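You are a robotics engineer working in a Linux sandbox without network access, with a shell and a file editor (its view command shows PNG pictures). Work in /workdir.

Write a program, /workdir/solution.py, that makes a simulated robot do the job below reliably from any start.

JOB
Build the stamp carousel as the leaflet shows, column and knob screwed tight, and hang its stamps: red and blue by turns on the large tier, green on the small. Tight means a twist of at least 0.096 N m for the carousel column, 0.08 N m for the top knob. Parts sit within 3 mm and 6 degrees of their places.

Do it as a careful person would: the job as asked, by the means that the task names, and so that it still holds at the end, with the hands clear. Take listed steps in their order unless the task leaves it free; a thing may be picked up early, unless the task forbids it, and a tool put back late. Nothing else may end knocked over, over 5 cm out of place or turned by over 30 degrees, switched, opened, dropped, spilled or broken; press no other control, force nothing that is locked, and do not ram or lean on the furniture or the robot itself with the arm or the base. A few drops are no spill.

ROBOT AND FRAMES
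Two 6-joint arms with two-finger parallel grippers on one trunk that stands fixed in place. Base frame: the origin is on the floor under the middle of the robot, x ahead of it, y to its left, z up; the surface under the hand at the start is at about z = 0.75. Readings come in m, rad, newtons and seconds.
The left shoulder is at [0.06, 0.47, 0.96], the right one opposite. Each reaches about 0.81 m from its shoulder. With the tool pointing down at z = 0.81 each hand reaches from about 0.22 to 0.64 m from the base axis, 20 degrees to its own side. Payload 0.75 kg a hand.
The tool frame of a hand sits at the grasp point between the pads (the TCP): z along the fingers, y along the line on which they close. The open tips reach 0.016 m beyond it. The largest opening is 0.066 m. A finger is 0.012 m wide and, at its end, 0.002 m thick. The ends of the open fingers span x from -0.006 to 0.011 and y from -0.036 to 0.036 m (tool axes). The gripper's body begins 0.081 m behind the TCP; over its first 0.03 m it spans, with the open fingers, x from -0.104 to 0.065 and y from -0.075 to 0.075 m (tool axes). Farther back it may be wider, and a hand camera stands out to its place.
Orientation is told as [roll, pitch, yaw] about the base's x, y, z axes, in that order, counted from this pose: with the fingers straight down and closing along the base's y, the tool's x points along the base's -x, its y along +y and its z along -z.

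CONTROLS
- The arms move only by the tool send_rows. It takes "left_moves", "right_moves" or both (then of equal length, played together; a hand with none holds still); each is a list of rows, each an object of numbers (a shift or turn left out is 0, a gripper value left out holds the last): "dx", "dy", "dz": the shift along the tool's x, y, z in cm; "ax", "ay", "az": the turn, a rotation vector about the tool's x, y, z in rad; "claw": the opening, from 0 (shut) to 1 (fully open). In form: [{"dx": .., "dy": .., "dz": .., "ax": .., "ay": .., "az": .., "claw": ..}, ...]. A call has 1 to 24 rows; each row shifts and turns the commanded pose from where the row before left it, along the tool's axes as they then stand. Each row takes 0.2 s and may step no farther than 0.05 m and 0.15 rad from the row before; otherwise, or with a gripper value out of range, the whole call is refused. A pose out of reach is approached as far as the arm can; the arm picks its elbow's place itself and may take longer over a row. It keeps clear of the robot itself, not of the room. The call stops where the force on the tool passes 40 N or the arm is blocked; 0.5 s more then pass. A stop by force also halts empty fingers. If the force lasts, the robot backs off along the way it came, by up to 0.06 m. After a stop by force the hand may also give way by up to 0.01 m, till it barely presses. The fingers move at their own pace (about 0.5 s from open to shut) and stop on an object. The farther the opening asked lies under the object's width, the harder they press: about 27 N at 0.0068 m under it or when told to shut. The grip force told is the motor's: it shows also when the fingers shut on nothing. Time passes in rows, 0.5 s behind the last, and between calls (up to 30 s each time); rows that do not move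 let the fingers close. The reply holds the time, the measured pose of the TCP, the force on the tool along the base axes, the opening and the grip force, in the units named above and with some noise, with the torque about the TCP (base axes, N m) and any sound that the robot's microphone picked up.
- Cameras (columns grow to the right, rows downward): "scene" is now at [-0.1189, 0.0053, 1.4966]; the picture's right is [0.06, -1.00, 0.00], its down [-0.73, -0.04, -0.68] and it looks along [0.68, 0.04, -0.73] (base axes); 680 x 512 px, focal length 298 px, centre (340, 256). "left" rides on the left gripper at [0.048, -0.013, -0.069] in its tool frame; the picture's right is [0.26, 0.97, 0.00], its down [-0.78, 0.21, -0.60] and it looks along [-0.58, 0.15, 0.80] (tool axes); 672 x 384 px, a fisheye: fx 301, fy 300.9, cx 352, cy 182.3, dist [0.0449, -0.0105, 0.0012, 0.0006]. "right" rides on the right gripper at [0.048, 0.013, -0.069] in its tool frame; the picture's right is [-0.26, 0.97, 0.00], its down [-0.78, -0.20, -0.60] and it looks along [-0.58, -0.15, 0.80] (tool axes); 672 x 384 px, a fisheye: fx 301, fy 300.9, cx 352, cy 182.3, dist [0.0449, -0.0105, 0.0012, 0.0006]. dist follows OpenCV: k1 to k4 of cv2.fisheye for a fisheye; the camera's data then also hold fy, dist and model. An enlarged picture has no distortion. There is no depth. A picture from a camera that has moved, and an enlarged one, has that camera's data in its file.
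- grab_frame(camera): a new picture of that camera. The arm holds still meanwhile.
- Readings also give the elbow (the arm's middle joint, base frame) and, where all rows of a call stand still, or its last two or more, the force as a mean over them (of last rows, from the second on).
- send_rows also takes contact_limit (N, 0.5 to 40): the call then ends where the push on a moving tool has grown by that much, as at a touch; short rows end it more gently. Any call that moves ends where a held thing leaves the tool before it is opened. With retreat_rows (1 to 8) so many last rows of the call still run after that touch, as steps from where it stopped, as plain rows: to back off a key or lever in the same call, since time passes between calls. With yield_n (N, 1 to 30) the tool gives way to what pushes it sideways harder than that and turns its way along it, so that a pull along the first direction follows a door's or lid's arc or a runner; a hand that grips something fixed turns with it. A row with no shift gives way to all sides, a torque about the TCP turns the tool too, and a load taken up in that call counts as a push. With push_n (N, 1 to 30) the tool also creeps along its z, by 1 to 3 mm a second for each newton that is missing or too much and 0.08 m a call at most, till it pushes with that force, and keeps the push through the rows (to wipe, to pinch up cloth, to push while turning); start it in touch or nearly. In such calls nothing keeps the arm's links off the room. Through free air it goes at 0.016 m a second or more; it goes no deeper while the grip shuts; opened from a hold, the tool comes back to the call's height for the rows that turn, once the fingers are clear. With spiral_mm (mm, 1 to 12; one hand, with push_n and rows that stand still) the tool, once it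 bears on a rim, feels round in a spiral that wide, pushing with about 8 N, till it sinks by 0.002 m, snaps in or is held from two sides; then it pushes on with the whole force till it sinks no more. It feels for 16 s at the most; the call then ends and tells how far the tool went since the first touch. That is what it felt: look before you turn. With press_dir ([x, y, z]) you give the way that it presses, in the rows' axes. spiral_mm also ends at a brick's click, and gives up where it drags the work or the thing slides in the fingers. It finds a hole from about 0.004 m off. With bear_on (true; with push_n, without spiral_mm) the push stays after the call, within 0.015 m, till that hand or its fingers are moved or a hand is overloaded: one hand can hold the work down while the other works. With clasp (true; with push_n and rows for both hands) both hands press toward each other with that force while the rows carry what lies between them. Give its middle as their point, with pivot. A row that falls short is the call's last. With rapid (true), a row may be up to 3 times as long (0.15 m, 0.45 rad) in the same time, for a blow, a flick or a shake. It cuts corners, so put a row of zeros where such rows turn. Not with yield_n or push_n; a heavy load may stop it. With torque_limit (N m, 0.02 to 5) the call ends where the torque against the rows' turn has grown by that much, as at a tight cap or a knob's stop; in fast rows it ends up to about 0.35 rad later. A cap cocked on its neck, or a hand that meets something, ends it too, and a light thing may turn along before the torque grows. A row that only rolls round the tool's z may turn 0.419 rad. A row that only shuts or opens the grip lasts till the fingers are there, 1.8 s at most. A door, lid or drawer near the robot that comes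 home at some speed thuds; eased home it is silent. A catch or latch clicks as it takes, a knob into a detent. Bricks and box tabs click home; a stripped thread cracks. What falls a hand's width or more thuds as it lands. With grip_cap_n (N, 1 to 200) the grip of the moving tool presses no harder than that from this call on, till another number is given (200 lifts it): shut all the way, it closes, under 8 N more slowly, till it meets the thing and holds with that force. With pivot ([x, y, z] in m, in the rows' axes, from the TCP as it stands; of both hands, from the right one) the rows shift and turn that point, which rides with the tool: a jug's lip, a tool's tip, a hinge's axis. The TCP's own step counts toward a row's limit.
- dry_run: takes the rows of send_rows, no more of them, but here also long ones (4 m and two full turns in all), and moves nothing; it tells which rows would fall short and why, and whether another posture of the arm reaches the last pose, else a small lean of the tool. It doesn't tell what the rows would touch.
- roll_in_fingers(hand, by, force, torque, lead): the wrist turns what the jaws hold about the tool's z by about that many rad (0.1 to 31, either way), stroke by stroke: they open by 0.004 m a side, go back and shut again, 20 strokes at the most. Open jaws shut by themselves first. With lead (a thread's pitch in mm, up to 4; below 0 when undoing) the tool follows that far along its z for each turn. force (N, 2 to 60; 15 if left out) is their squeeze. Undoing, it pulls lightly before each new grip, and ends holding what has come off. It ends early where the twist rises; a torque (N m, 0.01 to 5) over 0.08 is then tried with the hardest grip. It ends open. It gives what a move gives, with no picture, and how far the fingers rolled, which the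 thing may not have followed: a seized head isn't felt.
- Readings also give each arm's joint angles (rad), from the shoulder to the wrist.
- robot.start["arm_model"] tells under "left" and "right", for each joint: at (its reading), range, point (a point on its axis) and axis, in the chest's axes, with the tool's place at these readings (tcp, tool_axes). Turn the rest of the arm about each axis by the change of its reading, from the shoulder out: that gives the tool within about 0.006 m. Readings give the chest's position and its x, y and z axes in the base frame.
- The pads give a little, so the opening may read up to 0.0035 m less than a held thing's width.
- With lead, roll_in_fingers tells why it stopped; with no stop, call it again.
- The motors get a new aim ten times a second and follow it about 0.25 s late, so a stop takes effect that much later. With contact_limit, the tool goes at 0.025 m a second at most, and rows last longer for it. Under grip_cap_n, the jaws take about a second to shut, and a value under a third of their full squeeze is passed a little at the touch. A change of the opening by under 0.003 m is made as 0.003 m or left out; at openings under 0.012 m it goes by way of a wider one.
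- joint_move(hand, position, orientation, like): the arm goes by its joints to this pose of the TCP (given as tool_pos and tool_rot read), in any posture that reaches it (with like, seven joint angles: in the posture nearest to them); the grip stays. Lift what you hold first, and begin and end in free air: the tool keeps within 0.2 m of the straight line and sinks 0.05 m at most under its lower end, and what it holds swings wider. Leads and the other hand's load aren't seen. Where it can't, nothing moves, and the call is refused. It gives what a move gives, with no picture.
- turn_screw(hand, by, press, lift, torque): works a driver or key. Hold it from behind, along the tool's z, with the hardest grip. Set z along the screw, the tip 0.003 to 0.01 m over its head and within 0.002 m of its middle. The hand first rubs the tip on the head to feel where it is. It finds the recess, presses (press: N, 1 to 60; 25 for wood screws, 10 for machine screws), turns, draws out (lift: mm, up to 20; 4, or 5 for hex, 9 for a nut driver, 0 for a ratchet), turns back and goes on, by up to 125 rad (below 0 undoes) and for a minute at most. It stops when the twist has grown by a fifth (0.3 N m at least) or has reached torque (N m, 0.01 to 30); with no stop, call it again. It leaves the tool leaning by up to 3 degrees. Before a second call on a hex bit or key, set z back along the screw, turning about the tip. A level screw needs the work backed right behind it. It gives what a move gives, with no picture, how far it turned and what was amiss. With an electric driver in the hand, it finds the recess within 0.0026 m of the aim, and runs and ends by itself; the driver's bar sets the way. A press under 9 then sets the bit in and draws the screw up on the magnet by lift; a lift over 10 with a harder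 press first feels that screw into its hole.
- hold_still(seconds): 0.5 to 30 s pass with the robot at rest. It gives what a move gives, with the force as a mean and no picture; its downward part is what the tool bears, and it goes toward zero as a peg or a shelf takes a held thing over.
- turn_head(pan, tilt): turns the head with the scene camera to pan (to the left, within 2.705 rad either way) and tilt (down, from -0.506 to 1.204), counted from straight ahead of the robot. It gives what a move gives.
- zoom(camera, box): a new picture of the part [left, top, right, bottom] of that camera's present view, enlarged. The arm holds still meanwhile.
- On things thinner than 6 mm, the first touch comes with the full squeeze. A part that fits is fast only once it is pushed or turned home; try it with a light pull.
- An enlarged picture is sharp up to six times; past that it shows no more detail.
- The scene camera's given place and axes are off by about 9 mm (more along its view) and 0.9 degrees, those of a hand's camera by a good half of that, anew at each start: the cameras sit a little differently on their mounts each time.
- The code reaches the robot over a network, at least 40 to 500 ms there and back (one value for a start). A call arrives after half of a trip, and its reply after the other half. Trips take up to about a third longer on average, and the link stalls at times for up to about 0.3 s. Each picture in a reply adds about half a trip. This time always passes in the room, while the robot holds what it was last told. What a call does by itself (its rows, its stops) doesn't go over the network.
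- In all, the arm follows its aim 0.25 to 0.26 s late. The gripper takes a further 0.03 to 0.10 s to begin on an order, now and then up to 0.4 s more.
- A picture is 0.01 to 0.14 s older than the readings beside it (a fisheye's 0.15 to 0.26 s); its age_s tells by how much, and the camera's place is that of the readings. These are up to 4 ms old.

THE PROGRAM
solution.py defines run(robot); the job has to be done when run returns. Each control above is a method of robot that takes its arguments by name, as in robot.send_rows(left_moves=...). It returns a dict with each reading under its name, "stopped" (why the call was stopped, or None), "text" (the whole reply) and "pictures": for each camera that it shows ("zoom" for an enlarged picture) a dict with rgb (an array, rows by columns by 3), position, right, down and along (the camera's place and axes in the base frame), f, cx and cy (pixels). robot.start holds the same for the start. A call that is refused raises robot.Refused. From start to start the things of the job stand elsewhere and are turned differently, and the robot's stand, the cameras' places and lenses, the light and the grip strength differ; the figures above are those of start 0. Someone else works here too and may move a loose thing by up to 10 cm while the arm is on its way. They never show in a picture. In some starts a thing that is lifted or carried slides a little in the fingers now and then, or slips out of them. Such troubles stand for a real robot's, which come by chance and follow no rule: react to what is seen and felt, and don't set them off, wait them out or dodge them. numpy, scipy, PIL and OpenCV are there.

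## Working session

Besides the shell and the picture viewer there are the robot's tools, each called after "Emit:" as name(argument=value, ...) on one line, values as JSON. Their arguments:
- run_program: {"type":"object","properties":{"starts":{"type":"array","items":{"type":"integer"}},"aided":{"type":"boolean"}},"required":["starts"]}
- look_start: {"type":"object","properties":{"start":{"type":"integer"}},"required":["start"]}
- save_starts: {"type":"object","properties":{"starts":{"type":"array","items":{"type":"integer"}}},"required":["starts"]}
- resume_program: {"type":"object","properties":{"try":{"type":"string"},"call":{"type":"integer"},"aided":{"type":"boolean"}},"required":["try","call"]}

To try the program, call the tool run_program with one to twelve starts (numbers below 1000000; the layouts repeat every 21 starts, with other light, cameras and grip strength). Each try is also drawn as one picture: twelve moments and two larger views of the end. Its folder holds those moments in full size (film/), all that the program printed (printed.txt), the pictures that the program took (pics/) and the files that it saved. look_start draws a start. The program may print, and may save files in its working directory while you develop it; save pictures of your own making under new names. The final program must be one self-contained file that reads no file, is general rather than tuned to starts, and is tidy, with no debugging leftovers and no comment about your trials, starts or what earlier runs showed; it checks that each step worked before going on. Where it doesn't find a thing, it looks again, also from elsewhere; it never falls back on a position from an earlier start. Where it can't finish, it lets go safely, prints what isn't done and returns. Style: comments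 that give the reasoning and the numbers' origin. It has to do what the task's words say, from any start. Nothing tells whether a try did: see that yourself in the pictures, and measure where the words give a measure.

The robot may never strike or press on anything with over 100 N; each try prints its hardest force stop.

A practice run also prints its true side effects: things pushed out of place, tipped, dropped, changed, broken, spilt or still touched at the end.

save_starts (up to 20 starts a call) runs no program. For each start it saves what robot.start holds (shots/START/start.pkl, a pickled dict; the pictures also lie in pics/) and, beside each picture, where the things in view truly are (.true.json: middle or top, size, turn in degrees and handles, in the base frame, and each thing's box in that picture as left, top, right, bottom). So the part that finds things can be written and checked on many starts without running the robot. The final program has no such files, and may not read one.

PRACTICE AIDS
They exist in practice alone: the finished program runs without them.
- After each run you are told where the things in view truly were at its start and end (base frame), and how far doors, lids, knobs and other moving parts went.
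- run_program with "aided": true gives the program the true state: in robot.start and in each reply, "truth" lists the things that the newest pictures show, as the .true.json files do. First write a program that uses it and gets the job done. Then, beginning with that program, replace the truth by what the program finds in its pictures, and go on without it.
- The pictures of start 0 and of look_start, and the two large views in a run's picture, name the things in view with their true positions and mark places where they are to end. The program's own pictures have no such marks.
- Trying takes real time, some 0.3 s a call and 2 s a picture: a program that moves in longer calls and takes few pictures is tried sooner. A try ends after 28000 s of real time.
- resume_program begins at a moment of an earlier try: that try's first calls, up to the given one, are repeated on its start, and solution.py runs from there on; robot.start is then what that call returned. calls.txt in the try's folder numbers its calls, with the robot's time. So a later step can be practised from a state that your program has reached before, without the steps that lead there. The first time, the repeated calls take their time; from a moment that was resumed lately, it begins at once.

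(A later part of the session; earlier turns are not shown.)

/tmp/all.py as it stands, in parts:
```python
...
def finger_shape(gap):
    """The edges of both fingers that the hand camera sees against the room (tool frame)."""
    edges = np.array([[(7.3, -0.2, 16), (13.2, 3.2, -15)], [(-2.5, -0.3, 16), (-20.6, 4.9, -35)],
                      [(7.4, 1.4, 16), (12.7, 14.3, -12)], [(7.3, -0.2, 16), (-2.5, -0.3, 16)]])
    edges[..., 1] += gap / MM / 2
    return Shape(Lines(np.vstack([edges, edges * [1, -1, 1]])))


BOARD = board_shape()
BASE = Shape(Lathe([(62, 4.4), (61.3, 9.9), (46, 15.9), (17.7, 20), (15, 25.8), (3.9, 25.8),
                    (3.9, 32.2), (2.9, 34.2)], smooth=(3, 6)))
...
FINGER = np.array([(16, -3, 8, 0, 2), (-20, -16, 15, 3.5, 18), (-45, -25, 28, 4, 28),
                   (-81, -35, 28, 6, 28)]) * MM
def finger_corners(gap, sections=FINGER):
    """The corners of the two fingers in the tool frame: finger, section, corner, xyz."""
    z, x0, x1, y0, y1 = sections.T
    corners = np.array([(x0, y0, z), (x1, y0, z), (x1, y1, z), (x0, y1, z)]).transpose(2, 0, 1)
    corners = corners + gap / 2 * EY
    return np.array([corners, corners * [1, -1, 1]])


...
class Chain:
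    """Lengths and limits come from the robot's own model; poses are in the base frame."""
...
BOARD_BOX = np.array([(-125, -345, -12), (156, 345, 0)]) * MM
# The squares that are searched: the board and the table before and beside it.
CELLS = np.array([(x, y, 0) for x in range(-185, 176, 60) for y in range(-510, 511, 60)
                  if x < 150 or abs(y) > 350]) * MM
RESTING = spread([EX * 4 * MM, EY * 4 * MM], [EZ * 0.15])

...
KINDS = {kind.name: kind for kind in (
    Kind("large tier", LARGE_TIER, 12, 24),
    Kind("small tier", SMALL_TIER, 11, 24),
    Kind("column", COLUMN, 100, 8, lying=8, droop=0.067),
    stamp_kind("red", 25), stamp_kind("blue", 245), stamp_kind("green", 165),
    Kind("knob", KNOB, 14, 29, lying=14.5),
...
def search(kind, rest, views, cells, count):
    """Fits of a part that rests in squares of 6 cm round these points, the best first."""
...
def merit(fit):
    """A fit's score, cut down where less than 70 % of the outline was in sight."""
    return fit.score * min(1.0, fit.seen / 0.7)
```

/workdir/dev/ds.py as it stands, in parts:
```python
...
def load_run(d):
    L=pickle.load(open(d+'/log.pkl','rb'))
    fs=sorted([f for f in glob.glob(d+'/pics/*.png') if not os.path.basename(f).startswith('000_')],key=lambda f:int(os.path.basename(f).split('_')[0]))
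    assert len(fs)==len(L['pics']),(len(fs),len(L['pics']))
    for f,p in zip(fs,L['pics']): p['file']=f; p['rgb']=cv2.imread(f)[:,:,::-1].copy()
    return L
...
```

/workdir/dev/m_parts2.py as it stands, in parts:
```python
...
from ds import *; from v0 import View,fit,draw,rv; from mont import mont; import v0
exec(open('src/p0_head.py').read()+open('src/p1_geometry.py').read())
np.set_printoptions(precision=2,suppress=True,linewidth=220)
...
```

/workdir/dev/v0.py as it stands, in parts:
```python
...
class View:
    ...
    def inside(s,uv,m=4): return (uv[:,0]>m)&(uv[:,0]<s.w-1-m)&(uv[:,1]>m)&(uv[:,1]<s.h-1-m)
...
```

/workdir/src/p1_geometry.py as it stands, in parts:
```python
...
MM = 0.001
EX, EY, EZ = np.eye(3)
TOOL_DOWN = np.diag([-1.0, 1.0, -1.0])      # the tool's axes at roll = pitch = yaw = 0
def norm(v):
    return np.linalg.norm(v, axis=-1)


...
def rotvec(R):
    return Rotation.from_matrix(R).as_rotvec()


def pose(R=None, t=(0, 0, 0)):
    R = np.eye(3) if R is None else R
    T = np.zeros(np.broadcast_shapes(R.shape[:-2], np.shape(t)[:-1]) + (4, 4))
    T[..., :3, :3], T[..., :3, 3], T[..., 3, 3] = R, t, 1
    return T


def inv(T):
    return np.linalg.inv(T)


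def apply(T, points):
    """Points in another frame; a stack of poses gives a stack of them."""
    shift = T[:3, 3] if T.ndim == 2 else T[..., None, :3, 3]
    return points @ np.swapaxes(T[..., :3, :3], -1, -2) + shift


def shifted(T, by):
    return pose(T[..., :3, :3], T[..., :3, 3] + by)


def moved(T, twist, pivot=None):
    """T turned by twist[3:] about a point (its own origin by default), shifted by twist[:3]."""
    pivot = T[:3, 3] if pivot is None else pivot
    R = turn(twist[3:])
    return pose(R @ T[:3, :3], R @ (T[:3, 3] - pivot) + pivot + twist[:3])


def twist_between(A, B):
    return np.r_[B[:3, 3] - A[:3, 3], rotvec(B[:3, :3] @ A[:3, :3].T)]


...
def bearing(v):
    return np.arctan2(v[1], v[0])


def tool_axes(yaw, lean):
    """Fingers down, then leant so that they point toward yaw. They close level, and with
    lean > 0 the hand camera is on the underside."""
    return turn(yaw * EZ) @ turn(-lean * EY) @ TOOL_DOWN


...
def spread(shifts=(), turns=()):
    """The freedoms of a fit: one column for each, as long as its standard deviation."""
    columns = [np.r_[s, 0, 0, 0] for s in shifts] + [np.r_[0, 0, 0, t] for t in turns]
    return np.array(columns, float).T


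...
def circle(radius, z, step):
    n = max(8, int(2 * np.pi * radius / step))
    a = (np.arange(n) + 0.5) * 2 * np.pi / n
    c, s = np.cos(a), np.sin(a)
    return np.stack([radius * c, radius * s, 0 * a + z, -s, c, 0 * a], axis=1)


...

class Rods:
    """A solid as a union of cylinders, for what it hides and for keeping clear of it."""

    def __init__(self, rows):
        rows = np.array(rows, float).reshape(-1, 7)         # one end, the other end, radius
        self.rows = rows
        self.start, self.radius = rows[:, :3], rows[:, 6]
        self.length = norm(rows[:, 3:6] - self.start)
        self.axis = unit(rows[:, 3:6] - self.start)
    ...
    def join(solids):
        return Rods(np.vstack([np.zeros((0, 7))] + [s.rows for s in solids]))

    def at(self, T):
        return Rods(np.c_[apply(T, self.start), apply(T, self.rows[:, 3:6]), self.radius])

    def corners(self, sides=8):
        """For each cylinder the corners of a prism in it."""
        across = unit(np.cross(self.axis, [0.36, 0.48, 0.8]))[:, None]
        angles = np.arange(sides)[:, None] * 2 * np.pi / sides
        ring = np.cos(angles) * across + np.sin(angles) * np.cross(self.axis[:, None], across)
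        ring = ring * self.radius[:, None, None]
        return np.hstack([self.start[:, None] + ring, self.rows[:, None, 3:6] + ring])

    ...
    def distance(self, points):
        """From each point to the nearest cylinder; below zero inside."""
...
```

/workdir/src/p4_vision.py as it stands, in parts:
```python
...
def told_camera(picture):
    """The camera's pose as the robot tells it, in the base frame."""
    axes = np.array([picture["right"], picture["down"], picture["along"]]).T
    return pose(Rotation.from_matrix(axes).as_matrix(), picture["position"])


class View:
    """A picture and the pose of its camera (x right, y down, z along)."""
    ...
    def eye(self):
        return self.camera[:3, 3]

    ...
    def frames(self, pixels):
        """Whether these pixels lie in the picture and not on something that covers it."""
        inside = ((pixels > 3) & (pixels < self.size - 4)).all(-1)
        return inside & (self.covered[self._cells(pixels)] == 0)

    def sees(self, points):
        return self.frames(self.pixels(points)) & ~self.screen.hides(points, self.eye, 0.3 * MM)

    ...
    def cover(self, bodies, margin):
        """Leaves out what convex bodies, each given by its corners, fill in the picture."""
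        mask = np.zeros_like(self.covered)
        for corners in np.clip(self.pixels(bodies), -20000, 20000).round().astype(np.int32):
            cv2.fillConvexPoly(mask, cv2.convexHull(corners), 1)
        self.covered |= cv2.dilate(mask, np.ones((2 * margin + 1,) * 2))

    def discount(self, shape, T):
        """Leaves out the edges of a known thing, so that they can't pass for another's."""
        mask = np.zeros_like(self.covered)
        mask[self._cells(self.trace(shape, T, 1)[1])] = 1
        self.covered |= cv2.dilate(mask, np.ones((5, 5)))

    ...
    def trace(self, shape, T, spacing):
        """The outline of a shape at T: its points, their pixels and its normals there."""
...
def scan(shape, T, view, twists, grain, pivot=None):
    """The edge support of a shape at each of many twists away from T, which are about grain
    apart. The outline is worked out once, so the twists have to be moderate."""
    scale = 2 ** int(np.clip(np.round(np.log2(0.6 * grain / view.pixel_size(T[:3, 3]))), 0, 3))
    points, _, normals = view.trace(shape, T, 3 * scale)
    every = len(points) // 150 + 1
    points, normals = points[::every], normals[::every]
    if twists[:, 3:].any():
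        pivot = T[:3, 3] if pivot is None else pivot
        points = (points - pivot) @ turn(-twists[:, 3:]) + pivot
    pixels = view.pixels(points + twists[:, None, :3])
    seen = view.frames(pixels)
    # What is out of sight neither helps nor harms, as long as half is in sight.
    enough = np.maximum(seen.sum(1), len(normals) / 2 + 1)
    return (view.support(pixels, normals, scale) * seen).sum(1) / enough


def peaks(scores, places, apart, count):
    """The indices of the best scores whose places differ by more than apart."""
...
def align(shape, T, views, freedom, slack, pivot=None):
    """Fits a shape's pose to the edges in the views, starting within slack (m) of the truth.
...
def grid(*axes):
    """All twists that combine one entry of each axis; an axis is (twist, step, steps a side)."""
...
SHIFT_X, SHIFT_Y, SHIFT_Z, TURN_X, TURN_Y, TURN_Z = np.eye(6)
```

```bash
cd /workdir && python3 - <<'E'
s=open('src/p5_parts.py').read()
s=s.replace('''# The squares that are searched: the board and the table before and beside it.
CELLS = np.array([(x, y, 0) for x in range(-185, 176, 60) for y in range(-510, 511, 60)
                  if x < 150 or abs(y) > 350]) * MM
''','''# The squares that are searched: the board and the table before and beside it.
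CELLS = np.array([(x, y, 0) for x in range(-125, 176, 60) for y in range(-530, 431, 60)
                  if x < 150 or abs(y) > 340]) * MM
''')
open('src/p5_parts.py','w').write(s)
s=open('src/p1_geometry.py').read()
s=s.replace('''class Rods:''','''def box_distance(points, box):
    """From each point to a box given by two corners; below zero inside."""
    beyond = np.maximum(box[0] - points, points - box[1])
    return norm(np.maximum(beyond, 0)) + np.minimum(beyond.max(-1), 0)


def box_points(low, high, step):
    """Points on the faces of a box."""
    ticks = [np.linspace(a, b, int(np.ceil((b - a) / step)) + 1) for a, b in zip(low, high)]
    points = np.stack(np.meshgrid(*ticks), axis=-1).reshape(-1, 3)
    return points[((points == low) | (points == high)).any(1)]


class Rods:''')
s=s.replace('''    def corners(self''','''    def near(self, points, within):
        """Those cylinders that may come that close to the box round these points."""
        points = points.reshape(-1, 3)
        middles = self.start + self.axis * self.length[:, None] / 2
        gaps = box_distance(middles, (np.nanmin(points, 0), np.nanmax(points, 0)))
        return Rods(self.rows[gaps < self.length / 2 + self.radius + within])

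    def corners(self''')
open('src/p1_geometry.py','w').write(s)
s=open('src/p4_vision.py').read()
s=s.replace("len(points) // 150 + 1","len(points) // 200 + 1")
open('src/p4_vision.py','w').write(s)
E
cat >> src/p3_kinematics.py <<'E'


class ArmModel:
    """Where hand and camera truly are in the world for given readings.

    The readings are off mainly because each joint's zero is. That, the place of the shoulder,
    the camera's seat on the hand and the give of shoulder and elbow under the arm's weight are
    fitted to pictures of the board and of the fingers."""

    # What each is expected to be off by, from the robot's data: 2 to 6 degrees at the hand,
    # 9 mm and 0.9 degrees for the scene camera that placed the board, half that for this one.
    EXPECTED = np.r_[[0.035] * 6, [0.012] * 3, [0.016] * 3, [0.006] * 3, [0.008] * 3, [0.015] * 2]
    TIPS = np.array([2.5, 0, 16]) * MM

    def __init__(self, chain, base, mount):
        self.chain, self.base, self.told_mount = chain, base, mount
        self.errors = np.zeros(len(self.EXPECTED))
        self.sightings, self.tips_seen = [], []

    def _offsets(self, q, errors):
        forearm = self.chain.lengths[1] * np.sin(q[..., 1] + q[..., 2])
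        whole = forearm + self.chain.lengths[0] * np.sin(q[..., 1])
        give = np.zeros_like(q)
        give[..., 1], give[..., 2] = whole * errors[18], forearm * errors[19]
        return errors[:6] + give

    def _stand(self, errors):
        return self.base @ moved(np.eye(4), errors[6:12], self.chain.shoulder)

    def mount(self, errors=None):
        return moved(self.told_mount, (self.errors if errors is None else errors)[12:18])

    def tool(self, q, errors=None):
        errors = self.errors if errors is None else errors
        return self._stand(errors) @ self.chain.tool(q + self._offsets(q, errors))

    def camera(self, q, errors=None):
        return self.tool(q, errors) @ self.mount(errors)

    def joints(self, q):
        """The places of elbow, wrist and TCP."""
        points = self.chain.links(q + self._offsets(q, self.errors))[1]
        return apply(self._stand(self.errors), points)

    def angles(self, T):
        """The readings at which the tool truly is at T."""
        true = self.chain.angles(inv(self._stand(self.errors)) @ T)
        return true - self._offsets(true - self.errors[:6], self.errors)

    def ease(self, q):
        """How far these readings are from a joint's end, a straight elbow or a straight wrist
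        (rad); below zero, the arm can't be steered there."""
        low, high = self.chain.limits
        low = np.maximum(low + 0.08, [-np.pi, -np.pi, 0.2, -2.0, 0.3, -np.pi])
        high = np.minimum(high - 0.06, [np.pi, np.pi, np.pi, 2.0, np.pi, np.pi])
        return np.nan_to_num(np.minimum(q - low, high - q).min(-1), nan=-1)

    def _misses(self, scaled):
        errors = scaled * self.EXPECTED
        misses = [weight @ twist_between(self.camera(q, errors), seen)
                  for q, seen, weight in self.sightings]
        tips = apply(inv(self.mount(errors)), self.TIPS) - np.median(self.tips_seen, axis=0)
        return np.concatenate(misses + [tips / (0.4 * MM), scaled])

    def fit(self):
        """Refits the errors, and tells by how many deviations each sighting is missed."""
        scaled = self.errors / self.EXPECTED
        for scale in (20, 3):
            scaled = least_squares(self._misses, scaled, loss="soft_l1", f_scale=scale).x
        self.errors = scaled * self.EXPECTED
        return norm(self._misses(scaled)[:6 * len(self.sightings)].reshape(-1, 6)) / np.sqrt(6)
E
cat > src/p6_arm.py <<'E'


# --------------------------------------------------------------------------------------
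# Moving an arm. The joints are soft, so a command a few mm beyond a touch presses with a few
# newtons, and the readings tell whether the hand got there.
# --------------------------------------------------------------------------------------
OPEN = 0.066
FAST, SLOW = 0.032, 0.008       # m a row, in free air and near things
# Friction holds each joint within a band round its command (rad; the shoulder's is per metre of
# reach). Swings that die away leave it in the middle, within about 0.6 mm at the fingertips.
FRICTION = np.array([2.3, 27, 7.5, 3.7, 4, 3]) * 1e-3
SWINGS = (-1, 0.8, -0.6, 0.45, -0.3, 0.15, 0)


class Trouble(Exception):
    """A step that can't be done as things stand."""


def hand_points():
    """Points on the hand behind the fingers (tool frame): rail, housing and two cameras."""
    boxes = [((-26, -76, -115), (26, 76, -81)), ((-30, -40, -160), (30, 40, -115)),
             ((-112, -24, -155), (-45, 24, -93)), ((26, -32, -115), (68, 32, -64))]
    return np.vstack([box_points(low, high, 17) for low, high in boxes]) * MM


HAND = hand_points()
FINGER_SLICES = np.array([np.interp(-np.array([16, 10, 3, -5, -13, -21, -33, -45, -57, -69]) * MM,
                                    -FINGER[:, 0], column) for column in FINGER.T]).T


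def finger_points(gap):
    corners = finger_corners(gap, FINGER_SLICES)
    return np.linspace(corners, np.roll(corners, 1, axis=2), 3, endpoint=False).reshape(-1, 3)


class Arm:
    def __init__(self, robot, name):
        self.robot, self.name = robot, name
        self.side = 1 if name == "left" else -1
        self.chain = Chain(robot.start["arm_model"][name], np.array(robot.start["chest position"]))
        self.take(robot.start)
        self.lens = robot.start["pictures"][name]
        mount = inv(self.chain.tool(self.q)) @ told_camera(self.lens)
        self.model = ArmModel(self.chain, np.eye(4), mount)
        self.aim = self.q                       # the angles that the rows so far add up to
        self.bias = np.zeros(6)                 # what to add to a goal against the arm's sag

    def take(self, reply):
        self.reply = reply
        axes = Rotation.from_euler("xyz", reply[self.name + "_tool_rot"]).as_matrix() @ TOOL_DOWN
        self.q = self.chain.angles(pose(axes, reply[self.name + "_tool_pos"]))
        self.gap = reply[self.name + "_finger_gap"]

    @property
    def tool(self):
        return self.model.tool(self.q)

    def friction(self, q):
        reach = norm((self.chain.links(q)[1][1] - self.chain.shoulder)[:2])
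        return FRICTION * [1, reach + 0.05, 1, 1, 1, 1]

    def anchor(self, T):
        """Goes by the joints to a pose in the base frame, which also makes the command known."""
        rpy = Rotation.from_matrix(T[:3, :3] @ TOOL_DOWN).as_euler("xyz")
        self.take(self.robot.joint_move(hand=self.name, position=T[:3, 3].tolist(),
                                        orientation=rpy.tolist(),
                                        like=list(self.reply[self.name + "_joint angles"])))
        self.aim = self.chain.angles(T)

    def rows(self, aims):
        rows = []
        for aim in aims:
            step = twist_between(self.chain.tool(self.aim), self.chain.tool(aim))
            parts = int(max(norm(step[:3]) / 0.046, norm(step[3:]) / 0.14)) + 1
            poses = self.chain.tool(np.linspace(self.aim, aim, parts + 1))
            for D in inv(poses[:-1]) @ poses[1:]:
                values = np.r_[100 * D[:3, 3], rotvec(D[:3, :3])].tolist()
                rows.append(dict(zip(("dx", "dy", "dz", "ax", "ay", "az"), values)))
            self.aim = aim
        return rows

    def send(self, rows, **options):
        for first in range(0, len(rows), 24):
            moves = {self.name + "_moves": rows[first:first + 24]}
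            self.take(self.robot.send_rows(**moves, **options))
            note("sent", arm=self.name, aim=self.aim, q=self.q, bias=self.bias)  # dev
            if self.reply["stopped"] or "out of reach" in self.reply["text"]:
                self.aim = self.q + self.bias
                return False
        return True

    def timed(self, path, pace):
        """A path of angles as one goal a row, so that the hand goes at that pace."""
        poses = self.chain.tool(path)
        steps = np.maximum(norm(np.diff(poses[:, :3, 3], axis=0)) / pace,
                           norm(np.diff(poses[:, :3, :3], axis=0).reshape(-1, 9)) / (5 * pace))
        clock = np.r_[0, np.cumsum(steps + 1e-6)]
        ticks = np.linspace(0, clock[-1], int(clock[-1]) + 2)[1:]
        return np.array([np.interp(ticks, clock, angle) for angle in path.T]).T

    def follow(self, *legs, gap=None):
        """Goes along legs of (path, pace). The command leads each moving joint by its friction,
        rests at each corner, and at last falls back so that the joints don't creep on."""
        aims = []
        for path, pace in legs:
            goals = self.timed(path, pace)
            speeds = np.diff(np.vstack([path[:1], goals]), axis=0)
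            goals = goals + self.friction(goals[-1]) * np.tanh(speeds / 1e-3) + self.bias
            aims += [*goals, goals[-1]]
        rows = self.rows(aims + [aims[-1], path[-1] + self.bias])
        if gap is not None:
            rows[0]["claw"] = gap / OPEN
        if not self.send(rows):
            raise Trouble(f"the {self.name} arm was stopped on its way")

    def line(self, start, end):
        """The angles along a straight move."""
        twist = twist_between(start, end)
        shares = np.linspace(0, 1, int(max(norm(twist[:3]) / 0.008, norm(twist[3:]) / 0.05)) + 2)
        return self.model.angles(np.array([moved(start, share * twist) for share in shares]))

    def move(self, *poses, pace=SLOW, gap=None):
        """Straight moves through these poses."""
        paths = [self.line(a, b) for a, b in zip((self.tool, *poses), poses)]
        if min(self.model.ease(path).min() for path in paths) < -0.05:
            raise Trouble(f"the {self.name} arm doesn't reach")
        self.follow(*[(path, pace) for path in paths], gap=gap)

    def miss(self, T):
        """From the fingertips to where they would be at T."""
        return apply(T, ArmModel.TIPS) - apply(self.tool, ArmModel.TIPS)

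    def shake(self, T, strength=1.0):
        """Lets the joints swing out round T, so that friction no longer holds them off it."""
        goal = self.model.angles(T)
        swing = strength * (1.1 * self.friction(goal) + 0.007) * np.sign(self.q - goal)
        self.send(self.rows([goal + self.bias + share * swing for share in SWINGS]))
        return goal - self.q

    def settle(self, T, aside=1.0 * MM, upright=1.5 * MM, tries=6):
        """In free air: brings the fingertips that close to T, and learns the sag."""
        for _ in range(tries):
            miss = self.miss(T)
            note("settle", arm=self.name, miss=miss, n=_)  # dev
            if norm(miss[:2]) < aside and abs(miss[2]) < upright:
                break
            self.bias = self.bias + 0.6 * np.clip(self.shake(T), -0.02, 0.02)

    def grip(self, gap, force=200):
        """Opens the fingers to gap, or with 0 shuts them, no harder than force."""
        self.send([{"claw": gap / OPEN}] + [{"dx": 0.0}] * 2, grip_cap_n=force)

    def look(self, points=None):
        """A view from the hand camera; given points, enlarged to a square round them."""
        if points is None:
            reply = self.robot.grab_frame(camera=self.name)
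        else:
            whole = View(self.lens, self.model.camera(self.q))
            reply = self.robot.zoom(camera=self.name, box=zoom_box(whole, points, square=True))
        picture, = reply["pictures"].values()
        self.q = self.chain.angles(told_camera(picture) @ inv(self.model.told_mount))
        view = View(picture, self.model.camera(self.q))
        note("look", arm=self.name, camera=view.camera, tool=self.tool, q=self.q, gap=self.gap)  # dev
        return view

    def mask_fingers(self, view, tool):
        corners = finger_corners(self.gap, FINGER_SLICES)
        slabs = np.concatenate([corners[:, :-1], corners[:, 1:]], axis=2).reshape(-1, 8, 3)
        view.covered[:] = 0
        view.cover(apply(tool, slabs), 2)


def zoom_box(view, points, square):
    """The box round these points, kept inside the picture."""
    pixels = view.pixels(points)
    low, high = pixels.min(0), pixels.max(0)
    half = np.full(2, (high - low).max() / 2) if square else (high - low) / 2
    half = np.clip(half, 40, view.size.min() / 2 if square else view.size / 2)
    middle = np.clip((low + high) / 2, half, view.size - half)
    return np.r_[middle - half, middle + half].tolist()
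E
cat > src/p7_bench.py <<'E'


# --------------------------------------------------------------------------------------
# The workplace: where the board and the parts are, and how an arm gets past them.
# --------------------------------------------------------------------------------------
PLATFORM = np.array([(-0.5, -0.7, 0.6), (0.18, 0.7, 0.833)])    # the robot's deck, base frame
RAIL = np.array([(148, -345, 0), (156, 345, 15)]) * MM
# Kept clear of: the leaflet, which leans back behind the rail, and the things further back.
BACKDROP = np.array([[(175, -260, -12), (900, 260, 70)], [(188, -260, 70), (900, 260, 150)],
                     [(203, -260, 150), (900, 260, 330)], [(190, -900, -12), (900, -260, 45)],
                     [(290, -900, -12), (900, 900, 450)]]) * MM
LOOSE = spread(np.eye(3) * 0.015, np.eye(3) * 0.04)
SPECK = np.array([0.3 * MM] * 3 + [0.7e-3] * 3)     # no fit to the board is truly better than this


class Part:
    def __init__(self, kind, T, score):
        self.kind, self.pose, self.score = kind, T, score

    @property
    def middle(self):
        return apply(self.pose, self.kind.middle)

    @property
    def solid(self):
        return self.kind.shape.solid.at(self.pose)


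class Bench:
    def __init__(self, robot):
        self.robot = robot
        self.arms = [Arm(robot, "left"), Arm(robot, "right")]
        self.loose, self.fitted = [], []
        self.base = np.eye(4)                   # the robot's base frame in the world
        self.lens = robot.start["pictures"]["scene"]

    # ---- the scene camera

    def scene(self, points=None):
        """A view from the scene camera; given points, enlarged to the box round them."""
        if points is None:
            reply = self.robot.grab_frame(camera="scene")
        else:
            whole = View(self.lens, self.base @ told_camera(self.lens))
            reply = self.robot.zoom(camera="scene", box=zoom_box(whole, points, square=False))
        picture, = reply["pictures"].values()
        view = View(picture, self.base @ told_camera(picture))
        note("look", arm="scene", camera=view.camera)  # dev
        return view

    def mask_deck(self, view, margin):
        deck = box_points(PLATFORM[0] * [0, 1, 0] + [0, 0, 0.82], PLATFORM[1] + margin * EX, 2)
        view.cover(apply(self.base, deck)[None], 1)

    def overview(self):
        """Three enlarged pictures that cover the searched squares and a standing column."""
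        return [self.scene(box_points((-0.16, y - 0.19, -0.012), (0.19, y + 0.19, top), 1))
                for y, top in ((0.28, 0.1), (-0.04, 0.07), (-0.37, 0.06))]

    def find_board(self):
        """Takes the board's frame for the world's."""
        view = self.scene()
        self.mask_deck(view, 0.02)
        guess = pose(t=(0.42, 0.05, 0.762))     # the table's 0.75 and the board's thickness
        twists = grid((SHIFT_X, 0.008, 24), (SHIFT_Y, 0.008, 40), (TURN_Z, 0.04, 6))
        support = np.concatenate([scan(BOARD, guess, view, some, 0.008)
                                  for some in np.array_split(twists, 12)])
        fit = max((align(BOARD, moved(guess, twists[k]), [view], LOOSE, 0.02)
                   for k in peaks(support, twists[:, :2], 0.03, 5)), key=merit)
        self.base = inv(fit.pose)
        views = self.overview()
        for view in views:
            self.mask_deck(view, 0.02)
        fit = align(BOARD, np.eye(4), views, LOOSE, 0.008)
        note("board", score=fit.score, base=inv(fit.pose) @ self.base)  # dev
        if fit.score < 0.75:
            raise Trouble("the board with the base isn't to be seen")
        self.base = inv(fit.pose) @ self.base
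        for view in views:
            view.camera = inv(fit.pose) @ view.camera
        for arm in self.arms:
            arm.model.base = self.base
        return views

    def survey(self, views, wanted):
        """Finds the wanted number of loose parts of each kind in these views. Distinct kinds come
        first and are masked, so that the plain ones aren't seen in them."""
        for view in views:
            self.mask_deck(view, 0)
            view.discount(BOARD, np.eye(4))
            for solid in [BASE.solid] + [part.solid for part in self.fitted]:
                view.cover(solid.corners(24), 1)
        found, doubts = [], {name: [] for name in KINDS}

        def lacking(kind):
            return wanted.get(kind.name, 0) - sum(part.kind is kind for part in found)

        def accept(kind, fits, least):
            for fit in sorted(fits, key=merit, reverse=True):
                part = Part(kind, fit.pose, merit(fit))
                if lacking(kind) and part.score > least and not any(
                        other.solid.distance(part.middle) < kind.width / 3 for other in found):
                    found.append(part)
                    for view in views:
                        view.cover(part.solid.corners(), 1)

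        # True fits score 0.75 to 0.95 and chance ones up to 0.65. Doubtful ones are kept too,
        # for every part is looked at from close by before it is gripped.
        for posture in (0, 1):
            for kind in KINDS.values():
                if lacking(kind) and posture < len(kind.rests):
                    fits = search(kind, kind.rests[posture], views, CELLS, 8 + 2 * lacking(kind))
                    doubts[kind.name] += fits
                    accept(kind, fits, 0.7)
        for kind in KINDS.values():
            accept(kind, doubts[kind.name], 0.55)
        note("survey", parts=[(p.kind.name, p.pose, p.score) for p in found])  # dev
        return found

    # ---- keeping clear

    def obstacles(self, *but):
        stands = [(*arm.chain.shoulder[:2], 0.8, *arm.chain.shoulder[:2], 1.0, 0.075)
                  for arm in self.arms]
        parts = [part.solid for part in self.loose + self.fitted if part not in but]
        return Rods.join([BASE.solid, Rods(stands).at(self.base)] + parts)

    def room(self, points, obstacles):
        """How far each point is from the things that stand up from the board and the table."""
        gaps = [box_distance(points, box) for box in (RAIL, *BACKDROP)]
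        gaps.append(box_distance(apply(inv(self.base), points), PLATFORM))
        gaps.append(obstacles.near(points, 0.06).distance(points))
        return np.min(gaps, axis=0)

    @staticmethod
    def height(points):
        """How far each point is from the board and the table."""
        return np.minimum(box_distance(points, BOARD_BOX), points[..., 2] - BOARD_BOX[0, 2])

    def clearance(self, arm, q, gap, obstacles, load=None):
        """For each set of angles, the least room round the arm and its load (tool frame). Over the
        board and the table, whose height is well known, 2 mm count as much as 10 mm elsewhere."""
        tools, joints = arm.model.tool(q), arm.model.joints(q)
        own = np.vstack([HAND, finger_points(gap)] + ([] if load is None else [load]))
        links = np.hstack([np.linspace(joints[:, 0], joints[:, 1], 8, axis=1),
                           apply(tools, np.array([(0, 0, -0.17)]))])
        least = []
        for T, link in zip(tools, links):
            points = apply(T, own)
            least.append(min(self.room(points, obstacles).min(), 5 * self.height(points).min(),
                             self.room(link, obstacles).min() - 0.035))
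        return np.array(least)

    def travel(self, arm, goal, obstacles, gap=None, load=None, margin=0.012):
        """To a pose in free air: up, across and down, as low as there is room, so that a part
        that slips out has not far to fall."""
        start = arm.tool
        width = arm.gap if gap is None else max(gap, arm.gap)
        ends = self.clearance(arm, arm.model.angles(np.array([start, goal])), width, obstacles, load)
        for rise in np.arange(0, 0.3, 0.025):
            level = min(start[2, 3], goal[2, 3]) + rise
            up, down = (self.raised(arm, T, level) for T in (start, goal))
            across = np.linspace(up[-1], down[-1], int(np.abs(up[-1] - down[-1]).max() / 0.03) + 2)
            legs = [(up, ends[0]), (across, margin), (down[::-1], ends[1])]
            if all(self.clearance(arm, path, width, obstacles, load).min()
                   > min(margin, room) - 2 * MM for path, room in legs):
                return arm.follow(*[(path, FAST) for path, _ in legs if np.ptp(path, axis=0).any()],
                                  gap=gap)
        raise Trouble(f"the {arm.name} arm finds no way")

    @staticmethod
    def raised(arm, T, level):
        """The angles along a rise from T to a level, as far as the arm reaches."""
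        if level <= T[2, 3]:
            return arm.model.angles(T)[None]
        path = arm.line(T, shifted(T, (level - T[2, 3]) * EZ))
        good = np.r_[True, arm.model.ease(path[1:]) > 0]
        return path[np.minimum.accumulate(good)]

    @staticmethod
    def parking(arm):
        """Beside the arm's own shoulder, out of the scene camera's way (base frame)."""
        return pose(tool_axes(arm.side * 0.5, 0), arm.chain.shoulder + (0.17, arm.side * 0.17, 0.12))

    def park(self, arm):
        self.travel(arm, self.base @ self.parking(arm), self.obstacles(), margin=0.025)

    # ---- calibrating an arm

    def viewpoints(self, arm, count):
        """Poses well clear of everything from which the hand camera sees the mat between the
        fingers, as unlike one another in their joint angles as can be."""
        shoulder = apply(self.base, arm.chain.shoulder)
        places = [np.array([x, arm.side * y, z]) for x in (-0.13, -0.06, 0.01)
                  for y in (-0.06, 0.03, 0.12, 0.21, 0.3) for z in (0.15, 0.21, 0.27)]
        poses = np.array([pose(tool_axes(bearing(place - shoulder) + yaw, lean), place)
                          for place in places for yaw in (-1.3, -0.65, 0, 0.65, 1.3)
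                          for lean in (-0.15, 0.2, 0.55)])
        q = arm.model.angles(poses)
        q = q[arm.model.ease(q) > 0.12]
        view = View(arm.lens, arm.model.mount())
        arm.mask_fingers(view, np.eye(4))
        mat = box_points((-0.075, -0.075, 0), (0.075, 0.075, 0), 0.03)
        q = q[view.frames(view.pixels(apply(inv(arm.model.tool(q)), mat))).mean(1) > 0.7]
        q = q[self.clearance(arm, q, OPEN, self.obstacles()) > 0.05]
        chosen = [arm.model.tool(q)[:, 2, 3].argmax()]
        while len(chosen) < count:
            chosen.append(norm((q[:, None] - q[chosen]) * [2, 2, 2, 1, 1, 1]).min(1).argmax())
        return q[chosen]

    @staticmethod
    def sight_fingers(arm, view):
        """Measures where the fingertips are before the hand camera."""
        fingers = finger_shape(arm.gap)
        freedom = spread(np.eye(3) * 6 * MM)
        twists = grid(*[(way, 2 * MM, 6) for way in (SHIFT_X, SHIFT_Y, SHIFT_Z)])
        support = scan(fingers, arm.tool, view, twists, 2 * MM)
        fit = max((align(fingers, moved(arm.tool, twists[k]), [view], freedom, 2 * MM)
                   for k in peaks(support, twists, 4 * MM, 4)), key=merit)
        show("fingers", view, fingers, fit)  # dev
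        if fit.score > 0.6:
            arm.model.tips_seen.append(apply(inv(view.camera) @ fit.pose, ArmModel.TIPS))
        return fit.pose

    def sight_board(self, arm):
        """Measures the hand camera's pose by the board's edges and refits the arm's model."""
        view = arm.look()
        arm.mask_fingers(view, self.sight_fingers(arm, view))
        starts = [np.zeros(6)]
        if len(arm.model.sightings) < 4:        # until then it may be off by 7 degrees
            twists = grid(*[(way, 0.016, 8) for way in (TURN_X, TURN_Y, TURN_Z)])
            support = scan(BOARD, np.eye(4), view, twists, 0.016 * norm(view.eye), view.eye)
            starts += list(twists[peaks(support, twists, 0.035, 4)])
        fit = max((align(BOARD, moved(np.eye(4), twist, view.eye), [view], LOOSE,
                         0.05 * norm(view.eye), view.eye) for twist in starts),
                  key=lambda fit: fit.score * np.sqrt(fit.seen))
        show("board", view, BOARD, fit)  # dev
        if fit.score > 0.6 and arm.model.tips_seen:
            doubt = LOOSE @ inv(fit.information) @ LOOSE.T + np.diag(SPECK ** 2)
            arm.model.sightings.append((arm.q, inv(fit.pose) @ view.camera,
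                                        inv(np.linalg.cholesky(doubt))))
            return arm.model.fit()
        return np.zeros(0)

    def calibrate(self, arm):
        agreeing = 0
        for q in self.viewpoints(arm, 16):
            if self.clearance(arm, q[None], OPEN, self.obstacles())[0] > 0.03:
                self.travel(arm, arm.model.tool(q), self.obstacles(), margin=0.04)
                misses = self.sight_board(arm)
                agreeing = max(agreeing, (misses < 2.5).sum())
                note("calibration", arm=arm.name, misses=misses, errors=arm.model.errors)  # dev
            if agreeing >= 9:
                return self.park(arm)
        raise Trouble(f"the {arm.name} hand camera doesn't make out the board")
E
cat > src/z_dev.py <<'E'


# ---- development hooks (left out of the final program)
import pickle, time, traceback, os
LOG = []; COUNT = dict(call=0, pic=0, t=0.0, show=0); T0 = time.time()
def note(tag, **kw):
    LOG.append(dict(tag=tag, call=COUNT['call'], pic=COUNT['pic'], t=COUNT['t'], real=time.time() - T0, **pickle.loads(pickle.dumps(kw))))
def show(tag, view, shape, fit, size=360):
    P, uv, _ = view.trace(shape, fit.pose, 3); uv = uv[view.sees(P)]
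    note('fit', what=tag, pose=fit.pose, score=fit.score, seen=fit.seen, camera=view.camera, n=COUNT['show'])
    if not len(uv): uv = np.array([[0, 0], view.size])
    c = (uv.min(0) + uv.max(0)) / 2; s = size / ((uv.max(0) - uv.min(0)).max() * 1.25 + 20)
    M = np.array([[s, 0, size / 2 - s * c[0]], [0, s, size / 2 - s * c[1]]])
    im = cv2.warpAffine((255 * (view.rgb[:, :, ::-1] / 255.) ** 0.7).astype(np.uint8), M, (size, size), flags=cv2.INTER_CUBIC)
    for p in uv @ M[:, :2].T + M[:, 2]: cv2.circle(im, (int(round(p[0])), int(round(p[1]))), 1, (255, 0, 255), -1)
    cv2.putText(im, f"{COUNT['show']} c{COUNT['call']} {tag} {fit.score:.2f} {fit.seen:.2f}", (3, 14), 0, 0.45, (0, 255, 255))
    SHOWN.append(cv2.imencode('.jpg', im, [1, 85])[1]); COUNT['show'] += 1
SHOWN = []
class Logged:
    def __init__(s, robot): s._r = robot; s.start = robot.start; s.Refused = robot.Refused
    def __getattr__(s, name):
        def call(**kw):
            r = getattr(s._r, name)(**kw); COUNT['call'] += 1; COUNT['pic'] += len(r.get('pictures') or {}); COUNT['t'] = r.get('t', COUNT['t'])
            note('call', name=name, kw=kw, reply={k: (v if k != 'pictures' else {c: {a: b for a, b in p.items() if a != 'rgb'} for c, p in v.items()}) for k, v in r.items()})
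            return r
        return call
def logged(main):
    def run(robot):
        try: main(Logged(robot))
        except Exception: tb = traceback.format_exc(); note('crash', text=tb); print(tb[-700:])
        finally:
            start = {k: (v if k != 'pictures' else {c: {a: b for a, b in p.items() if a != 'rgb'} for c, p in v.items()}) for k, v in robot.start.items()}
            pickle.dump(dict(log=LOG, shown=SHOWN, start=start), open('log.pkl', 'wb'))
    return run
E
cat > build.py <<'E'
"""build.py [experiment.py] | final"""
import sys,glob,re
src=''.join(open(f).read() for f in sorted(glob.glob('/workdir/src/p*.py')))
if sys.argv[1:]==['final']: src=''.join(l for l in src.splitlines(True) if not l.rstrip().endswith('# dev'))
else:
    src+=open('/workdir/src/z_dev.py').read()
    for f in sys.argv[1:]: src+='\n'+open(f).read()
    src+='\nrun = logged(run)\n'
open('/workdir/solution.py','w').write(src); compile(src,'solution.py','exec')
E
cat > dev/x5.py <<'E'
ALL={'large tier':1,'small tier':1,'column':1,'red stamp':4,'blue stamp':4,'green stamp':4,'knob':1,'bush':2,'sleeve':1}
def run(robot):
    b=Bench(robot)
    for arm in b.arms[::-1]: arm.anchor(b.parking(arm))
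    b.loose=b.survey(b.find_board(),ALL)
    for arm in b.arms:
        b.calibrate(arm)
        note('model',arm=arm.name,sightings=arm.model.sightings,tips=arm.model.tips_seen,errors=arm.model.errors,mount=arm.model.told_mount)
    arm=b.arms[0]; rng=np.random.default_rng(0)
    for k in range(10):
        p=np.array([rng.uniform(-.1,.05),rng.uniform(0,.25),rng.uniform(.1,.15)]); T=pose(tool_axes(-0.7,0.25),p)
        b.travel(arm,T,b.obstacles()); arm.settle(T); T=shifted(T,[0.003,0,-0.02]); arm.move(T); arm.settle(T)
E
python3 build.py dev/x5.py && cat > dev/fake.py <<'E'
"""kinematic stand-in robot for smoke tests: pictures are taken from saved runs"""
E
sed -i 's#^exec(compile(.*$#_SRC="".join(open(f).read() for f in sorted(glob.glob("/workdir/src/p*.py")))+open("/workdir/src/z_dev.py").read(); open("/tmp/all.py","w").write(_SRC); exec(compile(_SRC,"/tmp/all.py","exec"))#; /^open(.\/tmp\/all.py/d' dev/lib.py
cat > /tmp/t.py <<'E'
exec(open('/workdir/dev/lib.py').read())
S=pickle.load(open('shots/0/start.pkl','rb'))
class R:
    start=S
    def send_rows(s,**k): raise SystemExit('sent %d'%len(list(k.values())[0]))
b=Bench(R()); b.base=pose(t=(-.43,-.15,-.762))
for a in b.arms: a.model.base=b.base
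b.loose=[Part(KINDS['column'],pose(t=(.114,.314,0)),1)]
for a in b.arms:
    t=time.time(); q=b.viewpoints(a,16); print(time.time()-t,np.degrees(a.chain.angles(b.parking(a))),len(HAND),len(finger_points(.03))); print(np.c_[np.degrees(q),a.model.tool(q)[:,:3,3]*100][:9].round())
# offline calibration on old pictures
L=load_run('runs/006_start13'); from kin0 import rot_of
R.start=pickle.load(open('shots/13/start.pkl','rb')); b=Bench(R()); b.base=pose(t=(-.43,-.05,-.762))
for a in b.arms:
    a.model.base=b.base
    for p in [p for p in L['pics'] if p['cam']==a.name and p['tag']=='cal'][::2][:9]:
        a.robot.grab_frame=lambda camera:dict(pictures=dict(x=p)); t=time.time(); m=b.sight_board(a)
        print([round(l['score'],2) for l in LOG if l['tag']=='fit'][-2:],m,round(time.time()-t,1))
    print(a.model.errors*1e3); print(np.array(a.model.tips_seen).T*1e3)
E
python3 /tmp/t.py
```

```text
0.2430860996246338 [ 45.   -11.11  97.35   0.    93.77  16.35] 372 240
[[-33.   1.  96. -11.  81.  83. -13.  12.  27.]
 [-42.  54.  30.  -8.  98. -72.   1.  -6.  21.]
 [-55.   0. 128.  41.  39. -82. -13.  12.  15.]
 [ 17. -21. 131. -32.  57.  74. -13.  30.  21.]
 [-60.  35.  52.   5. 100.  36. -13.  -6.  27.]
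 [-71.  29.  78.  33.  75. -97. -13.  -6.  21.]
 [-25. -27. 123.   0.  53.  -0. -13.  21.  27.]
 [-30.  18.  76.  -5.  93. -35.  -6.  12.  27.]
 [-58.  18. 106.  -0.  24.   0. -13.  -6.  15.]]
0.1448659896850586 [-45.   -11.11  97.37   0.    93.74 -16.35] 372 240
[[ 67.  49.  28.  -7.  94.  39. -13. -12.  27.]
 [ 42.  15. 110.  38.  39. -75. -13. -30.  15.]
 [ 64.  15. 110. -38.  39.  75. -13. -30.  15.]
 [ 36.  54.  48.  32.  78. -92.   1. -21.  15.]
 [ 64.  32.  73.  -0.  43.   0. -13. -12.  21.]
 [ 49.  21.  72.   8.  90.  70. -13. -30.  27.]
 [ 53.   4. 110.   0.  34.  -0. -13. -30.  21.]
 [ 48.  18.  77.  11.  84. -81. -13. -30.  27.]
 [ 56.  59.  22.   7.  90. -39.  -6. -12.  21.]]
[np.float64(0.9), np.float64(0.79)] [0.05] 0.6
[np.float64(0.89), np.float64(0.83)] [0.41 0.46] 0.5
[np.float64(0.89), np.float64(0.87)] [0.58 0.9  0.57] 0.6
[np.float64(0.94), np.float64(0.9)] [0.6  1.03 0.42 0.38] 0.6
[np.float64(0.87), np.float64(0.84)] [0.71 1.26 0.37 0.28 1.08] 0.3
[np.float64(0.81), np.float64(0.89)] [0.67 1.24 0.28 0.36 1.15 0.72] 0.4
[np.float64(0.84), np.float64(0.86)] [0.63 1.22 0.29 0.34 1.13 0.68 0.74] 0.5
[np.float64(0.84), np.float64(0.89)] [0.62 1.2  0.25 0.37 1.14 0.67 0.67 0.7 ] 0.5
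[np.float64(0.88), np.float64(0.89)] [0.65 1.27 0.36 0.41 0.98 0.65 0.63 0.8  0.92] 0.5
[  9.46 -12.87  14.3  -32.95 -51.81  -3.27  -6.07   0.7   -0.55  -1.36  -1.14   1.97  -2.44   6.65   6.99   3.85   8.38  -0.76   4.68   7.46]
[[ -4.58  -4.61  -4.58  -4.62  -4.64  -4.56  -4.61  -4.58  -4.59]
 [-12.36 -12.3  -12.31 -12.27 -12.38 -12.25 -12.35 -12.32 -12.32]
 [ 89.02  88.89  88.84  88.97  89.06  89.32  89.19  89.23  89.2 ]]
[np.float64(0.87), np.float64(0.76)] [0.05] 0.5
[np.float64(0.9), np.float64(0.87)] [0.19 0.13] 0.5
[np.float64(0.74), np.float64(0.85)] [0.56 0.19 0.53] 0.5
[np.float64(0.83), np.float64(0.73)] [0.77 0.54 0.59 0.32] 0.5
[np.float64(0.89), np.float64(0.84)] [0.69 0.61 0.65 0.32 1.01] 0.3
[np.float64(0.91), np.float64(0.82)] [0.76 0.63 0.56 0.5  1.11 0.61] 0.3
[np.float64(0.89), np.float64(0.87)] [0.74 0.66 0.61 0.51 1.09 0.63 0.48] 0.3
[np.float64(0.83), np.float64(0.79)] [0.78 0.62 0.58 0.52 1.08 0.64 0.49 0.49] 0.4
[np.float64(0.88), np.float64(0.82)] [0.77 0.63 0.59 0.47 1.07 0.7  0.48 0.48 0.47] 0.4
[-20.44   6.03   3.99  78.43  18.06  29.66   3.58  -3.08   1.82   4.52  -6.05  -4.21   8.56   2.51 -10.98  -2.99   0.15   1.27   0.84  -6.11]
[[ -1.06  -1.16  -1.07  -1.09  -0.92  -1.01  -1.05  -1.18  -0.94]
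 [-12.81 -12.85 -13.03 -13.04 -13.01 -13.16 -13.29 -13.   -13.09]
 [107.29 107.15 107.34 107.47 107.84 107.85 108.1  107.51 108.06]]
```

Emit:
run_program(starts=[2,7,13])

```text
start 2: the program ran to its end; ended at 232 s after 102 calls; force stops 0; side effects: none; picture: runs/009_start2/film.png
truly, at the start (base frame, m): brass bush middle [0.294, 0.278, 0.759], turned 92.0 degrees; brass bush middle [0.39, 0.315, 0.767], turned -90.0 degrees; spacer sleeve middle [0.538, 0.589, 0.775], turned 88.0 degrees; large tier middle [0.401, 0.45, 0.771], turned -68.0 degrees; small tier middle [0.511, 0.338, 0.77], turned -45.0 degrees; red round stamp middle [0.409, 0.0, 0.795], turned -90.0 degrees; blue round stamp middle [0.32, 0.044, 0.795], turned 136.0 degrees; red round stamp middle [0.504, -0.068, 0.795], turned -115.0 degrees; blue round stamp middle [0.443, -0.167, 0.783], turned -119.0 degrees; red round stamp middle [0.322, -0.102, 0.795], turned -90.0 degrees; blue round stamp middle [0.475, 0.0, 0.795], turned -90.0 degrees; red round stamp middle [0.348, -0.007, 0.795], turned 17.0 degrees; blue round stamp middle [0.432, -0.085, 0.795], turned 176.0 degrees; green round stamp middle [0.512, 0.048, 0.795], turned -136.0 degrees; green round stamp middle [0.311, -0.058, 0.795], turned 155.0 degrees; green round stamp middle [0.518, -0.125, 0.795], turned -159.0 degrees
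truly, at the end (base frame, m): brass bush middle [0.294, 0.278, 0.759], turned 92.0 degrees; brass bush middle [0.39, 0.315, 0.767], turned -90.0 degrees; spacer sleeve middle [0.538, 0.589, 0.775], turned 88.0 degrees; large tier middle [0.401, 0.45, 0.771], turned -68.0 degrees; small tier middle [0.511, 0.338, 0.77], turned -45.0 degrees; red round stamp middle [0.409, 0.0, 0.795], turned -90.0 degrees; blue round stamp middle [0.32, 0.044, 0.795], turned 136.0 degrees; red round stamp middle [0.504, -0.068, 0.795], turned -115.0 degrees; blue round stamp middle [0.443, -0.167, 0.783], turned -119.0 degrees; red round stamp middle [0.322, -0.102, 0.795], turned -90.0 degrees; blue round stamp middle [0.475, 0.0, 0.795], turned -90.0 degrees; red round stamp middle [0.348, -0.007, 0.795], turned 17.0 degrees; blue round stamp middle [0.432, -0.085, 0.795], turned 176.0 degrees; green round stamp middle [0.512, 0.048, 0.795], turned -136.0 degrees; green round stamp middle [0.311, -0.058, 0.795], turned 155.0 degrees; green round stamp middle [0.518, -0.125, 0.795], turned -159.0 degrees

start 7: the program ran to its end; ended at 290 s after 109 calls; force stops 0; side effects: none; picture: runs/009_start7/film.png
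truly, at the start (base frame, m): brass bush middle [0.458, 0.115, 0.767], turned 137.0 degrees; brass bush middle [0.29, 0.215, 0.767], turned -90.0 degrees; spacer sleeve middle [0.453, 0.457, 0.775], turned -2.0 degrees; large tier middle [0.301, 0.35, 0.771], turned -68.0 degrees; small tier middle [0.411, 0.238, 0.77], turned -45.0 degrees; red round stamp middle [0.329, -0.11, 0.795], turned 142.0 degrees; blue round stamp middle [0.243, -0.042, 0.795], turned -90.0 degrees; red round stamp middle [0.393, -0.149, 0.795], turned -3.0 degrees; blue round stamp middle [0.275, -0.293, 0.783], turned -130.0 degrees; red round stamp middle [0.243, -0.216, 0.795], turned -90.0 degrees; blue round stamp middle [0.405, -0.096, 0.795], turned -44.0 degrees; red round stamp middle [0.243, -0.1, 0.795], turned -90.0 degrees; blue round stamp middle [0.309, -0.158, 0.795], turned -90.0 degrees; green round stamp middle [0.375, -0.042, 0.795], turned -90.0 degrees; green round stamp middle [0.212, -0.143, 0.795], turned -16.0 degrees; green round stamp middle [0.395, -0.274, 0.783], turned 97.0 degrees
truly, at the end (base frame, m): brass bush middle [0.458, 0.115, 0.767], turned 137.0 degrees; brass bush middle [0.29, 0.215, 0.767], turned -90.0 degrees; spacer sleeve middle [0.453, 0.457, 0.775], turned -2.0 degrees; large tier middle [0.301, 0.35, 0.771], turned -68.0 degrees; small tier middle [0.411, 0.238, 0.77], turned -45.0 degrees; red round stamp middle [0.329, -0.11, 0.795], turned 142.0 degrees; blue round stamp middle [0.243, -0.042, 0.795], turned -90.0 degrees; red round stamp middle [0.393, -0.149, 0.795], turned -3.0 degrees; blue round stamp middle [0.275, -0.293, 0.783], turned -130.0 degrees; red round stamp middle [0.243, -0.216, 0.795], turned -90.0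 degrees; blue round stamp middle [0.405, -0.096, 0.795], turned -44.0 degrees; red round stamp middle [0.243, -0.1, 0.795], turned -90.0 degrees; blue round stamp middle [0.309, -0.158, 0.795], turned -90.0 degrees; green round stamp middle [0.375, -0.042, 0.795], turned -90.0 degrees; green round stamp middle [0.212, -0.143, 0.795], turned -16.0 degrees; green round stamp middle [0.395, -0.274, 0.783], turned 97.0 degrees

start 13: the program ran to its end; ended at 309 s after 128 calls; force stops 0; side effects: none; picture: runs/009_start13/film.png
truly, at the start (base frame, m): brass bush middle [0.317, 0.097, 0.767], turned 62.0 degrees; brass bush middle [0.39, 0.165, 0.767], turned -90.0 degrees; spacer sleeve middle [0.495, 0.448, 0.775], turned -3.0 degrees; large tier middle [0.401, 0.3, 0.771], turned -68.0 degrees; small tier middle [0.511, 0.188, 0.77], turned -45.0 degrees; red round stamp middle [0.409, -0.15, 0.795], turned -90.0 degrees; blue round stamp middle [0.307, -0.07, 0.795], turned -36.0 degrees; red round stamp middle [0.472, -0.235, 0.795], turned -100.0 degrees; blue round stamp middle [0.424, -0.265, 0.795], turned 57.0 degrees; red round stamp middle [0.364, -0.294, 0.795], turned 147.0 degrees; blue round stamp middle [0.521, -0.166, 0.795], turned 50.0 degrees; red round stamp middle [0.343, -0.15, 0.795], turned -90.0 degrees; blue round stamp middle [0.409, -0.208, 0.795], turned -90.0 degrees; green round stamp middle [0.475, -0.092, 0.795], turned -90.0 degrees; green round stamp middle [0.321, -0.195, 0.795], turned 67.0 degrees; green round stamp middle [0.484, -0.286, 0.795], turned 115.0 degrees
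truly, at the end (base frame, m): brass bush middle [0.317, 0.097, 0.767], turned 62.0 degrees; brass bush middle [0.39, 0.165, 0.767], turned -90.0 degrees; spacer sleeve middle [0.495, 0.448, 0.775], turned -3.0 degrees; large tier middle [0.401, 0.3, 0.771], turned -68.0 degrees; small tier middle [0.511, 0.188, 0.77], turned -45.0 degrees; red round stamp middle [0.409, -0.15, 0.795], turned -90.0 degrees; blue round stamp middle [0.307, -0.07, 0.795], turned -36.0 degrees; red round stamp middle [0.472, -0.235, 0.795], turned -100.0 degrees; blue round stamp middle [0.424, -0.265, 0.795], turned 57.0 degrees; red round stamp middle [0.364, -0.294, 0.795], turned 147.0 degrees; blue round stamp middle [0.521, -0.166, 0.795], turned 50.0 degrees; red round stamp middle [0.343, -0.15, 0.795], turned -90.0 degrees; blue round stamp middle [0.409, -0.208, 0.795], turned -90.0 degrees; green round stamp middle [0.475, -0.092, 0.795], turned -90.0 degrees; green round stamp middle [0.321, -0.195, 0.795], turned 67.0 degrees; green round stamp middle [0.484, -0.286, 0.795], turned 115.0 degrees
```

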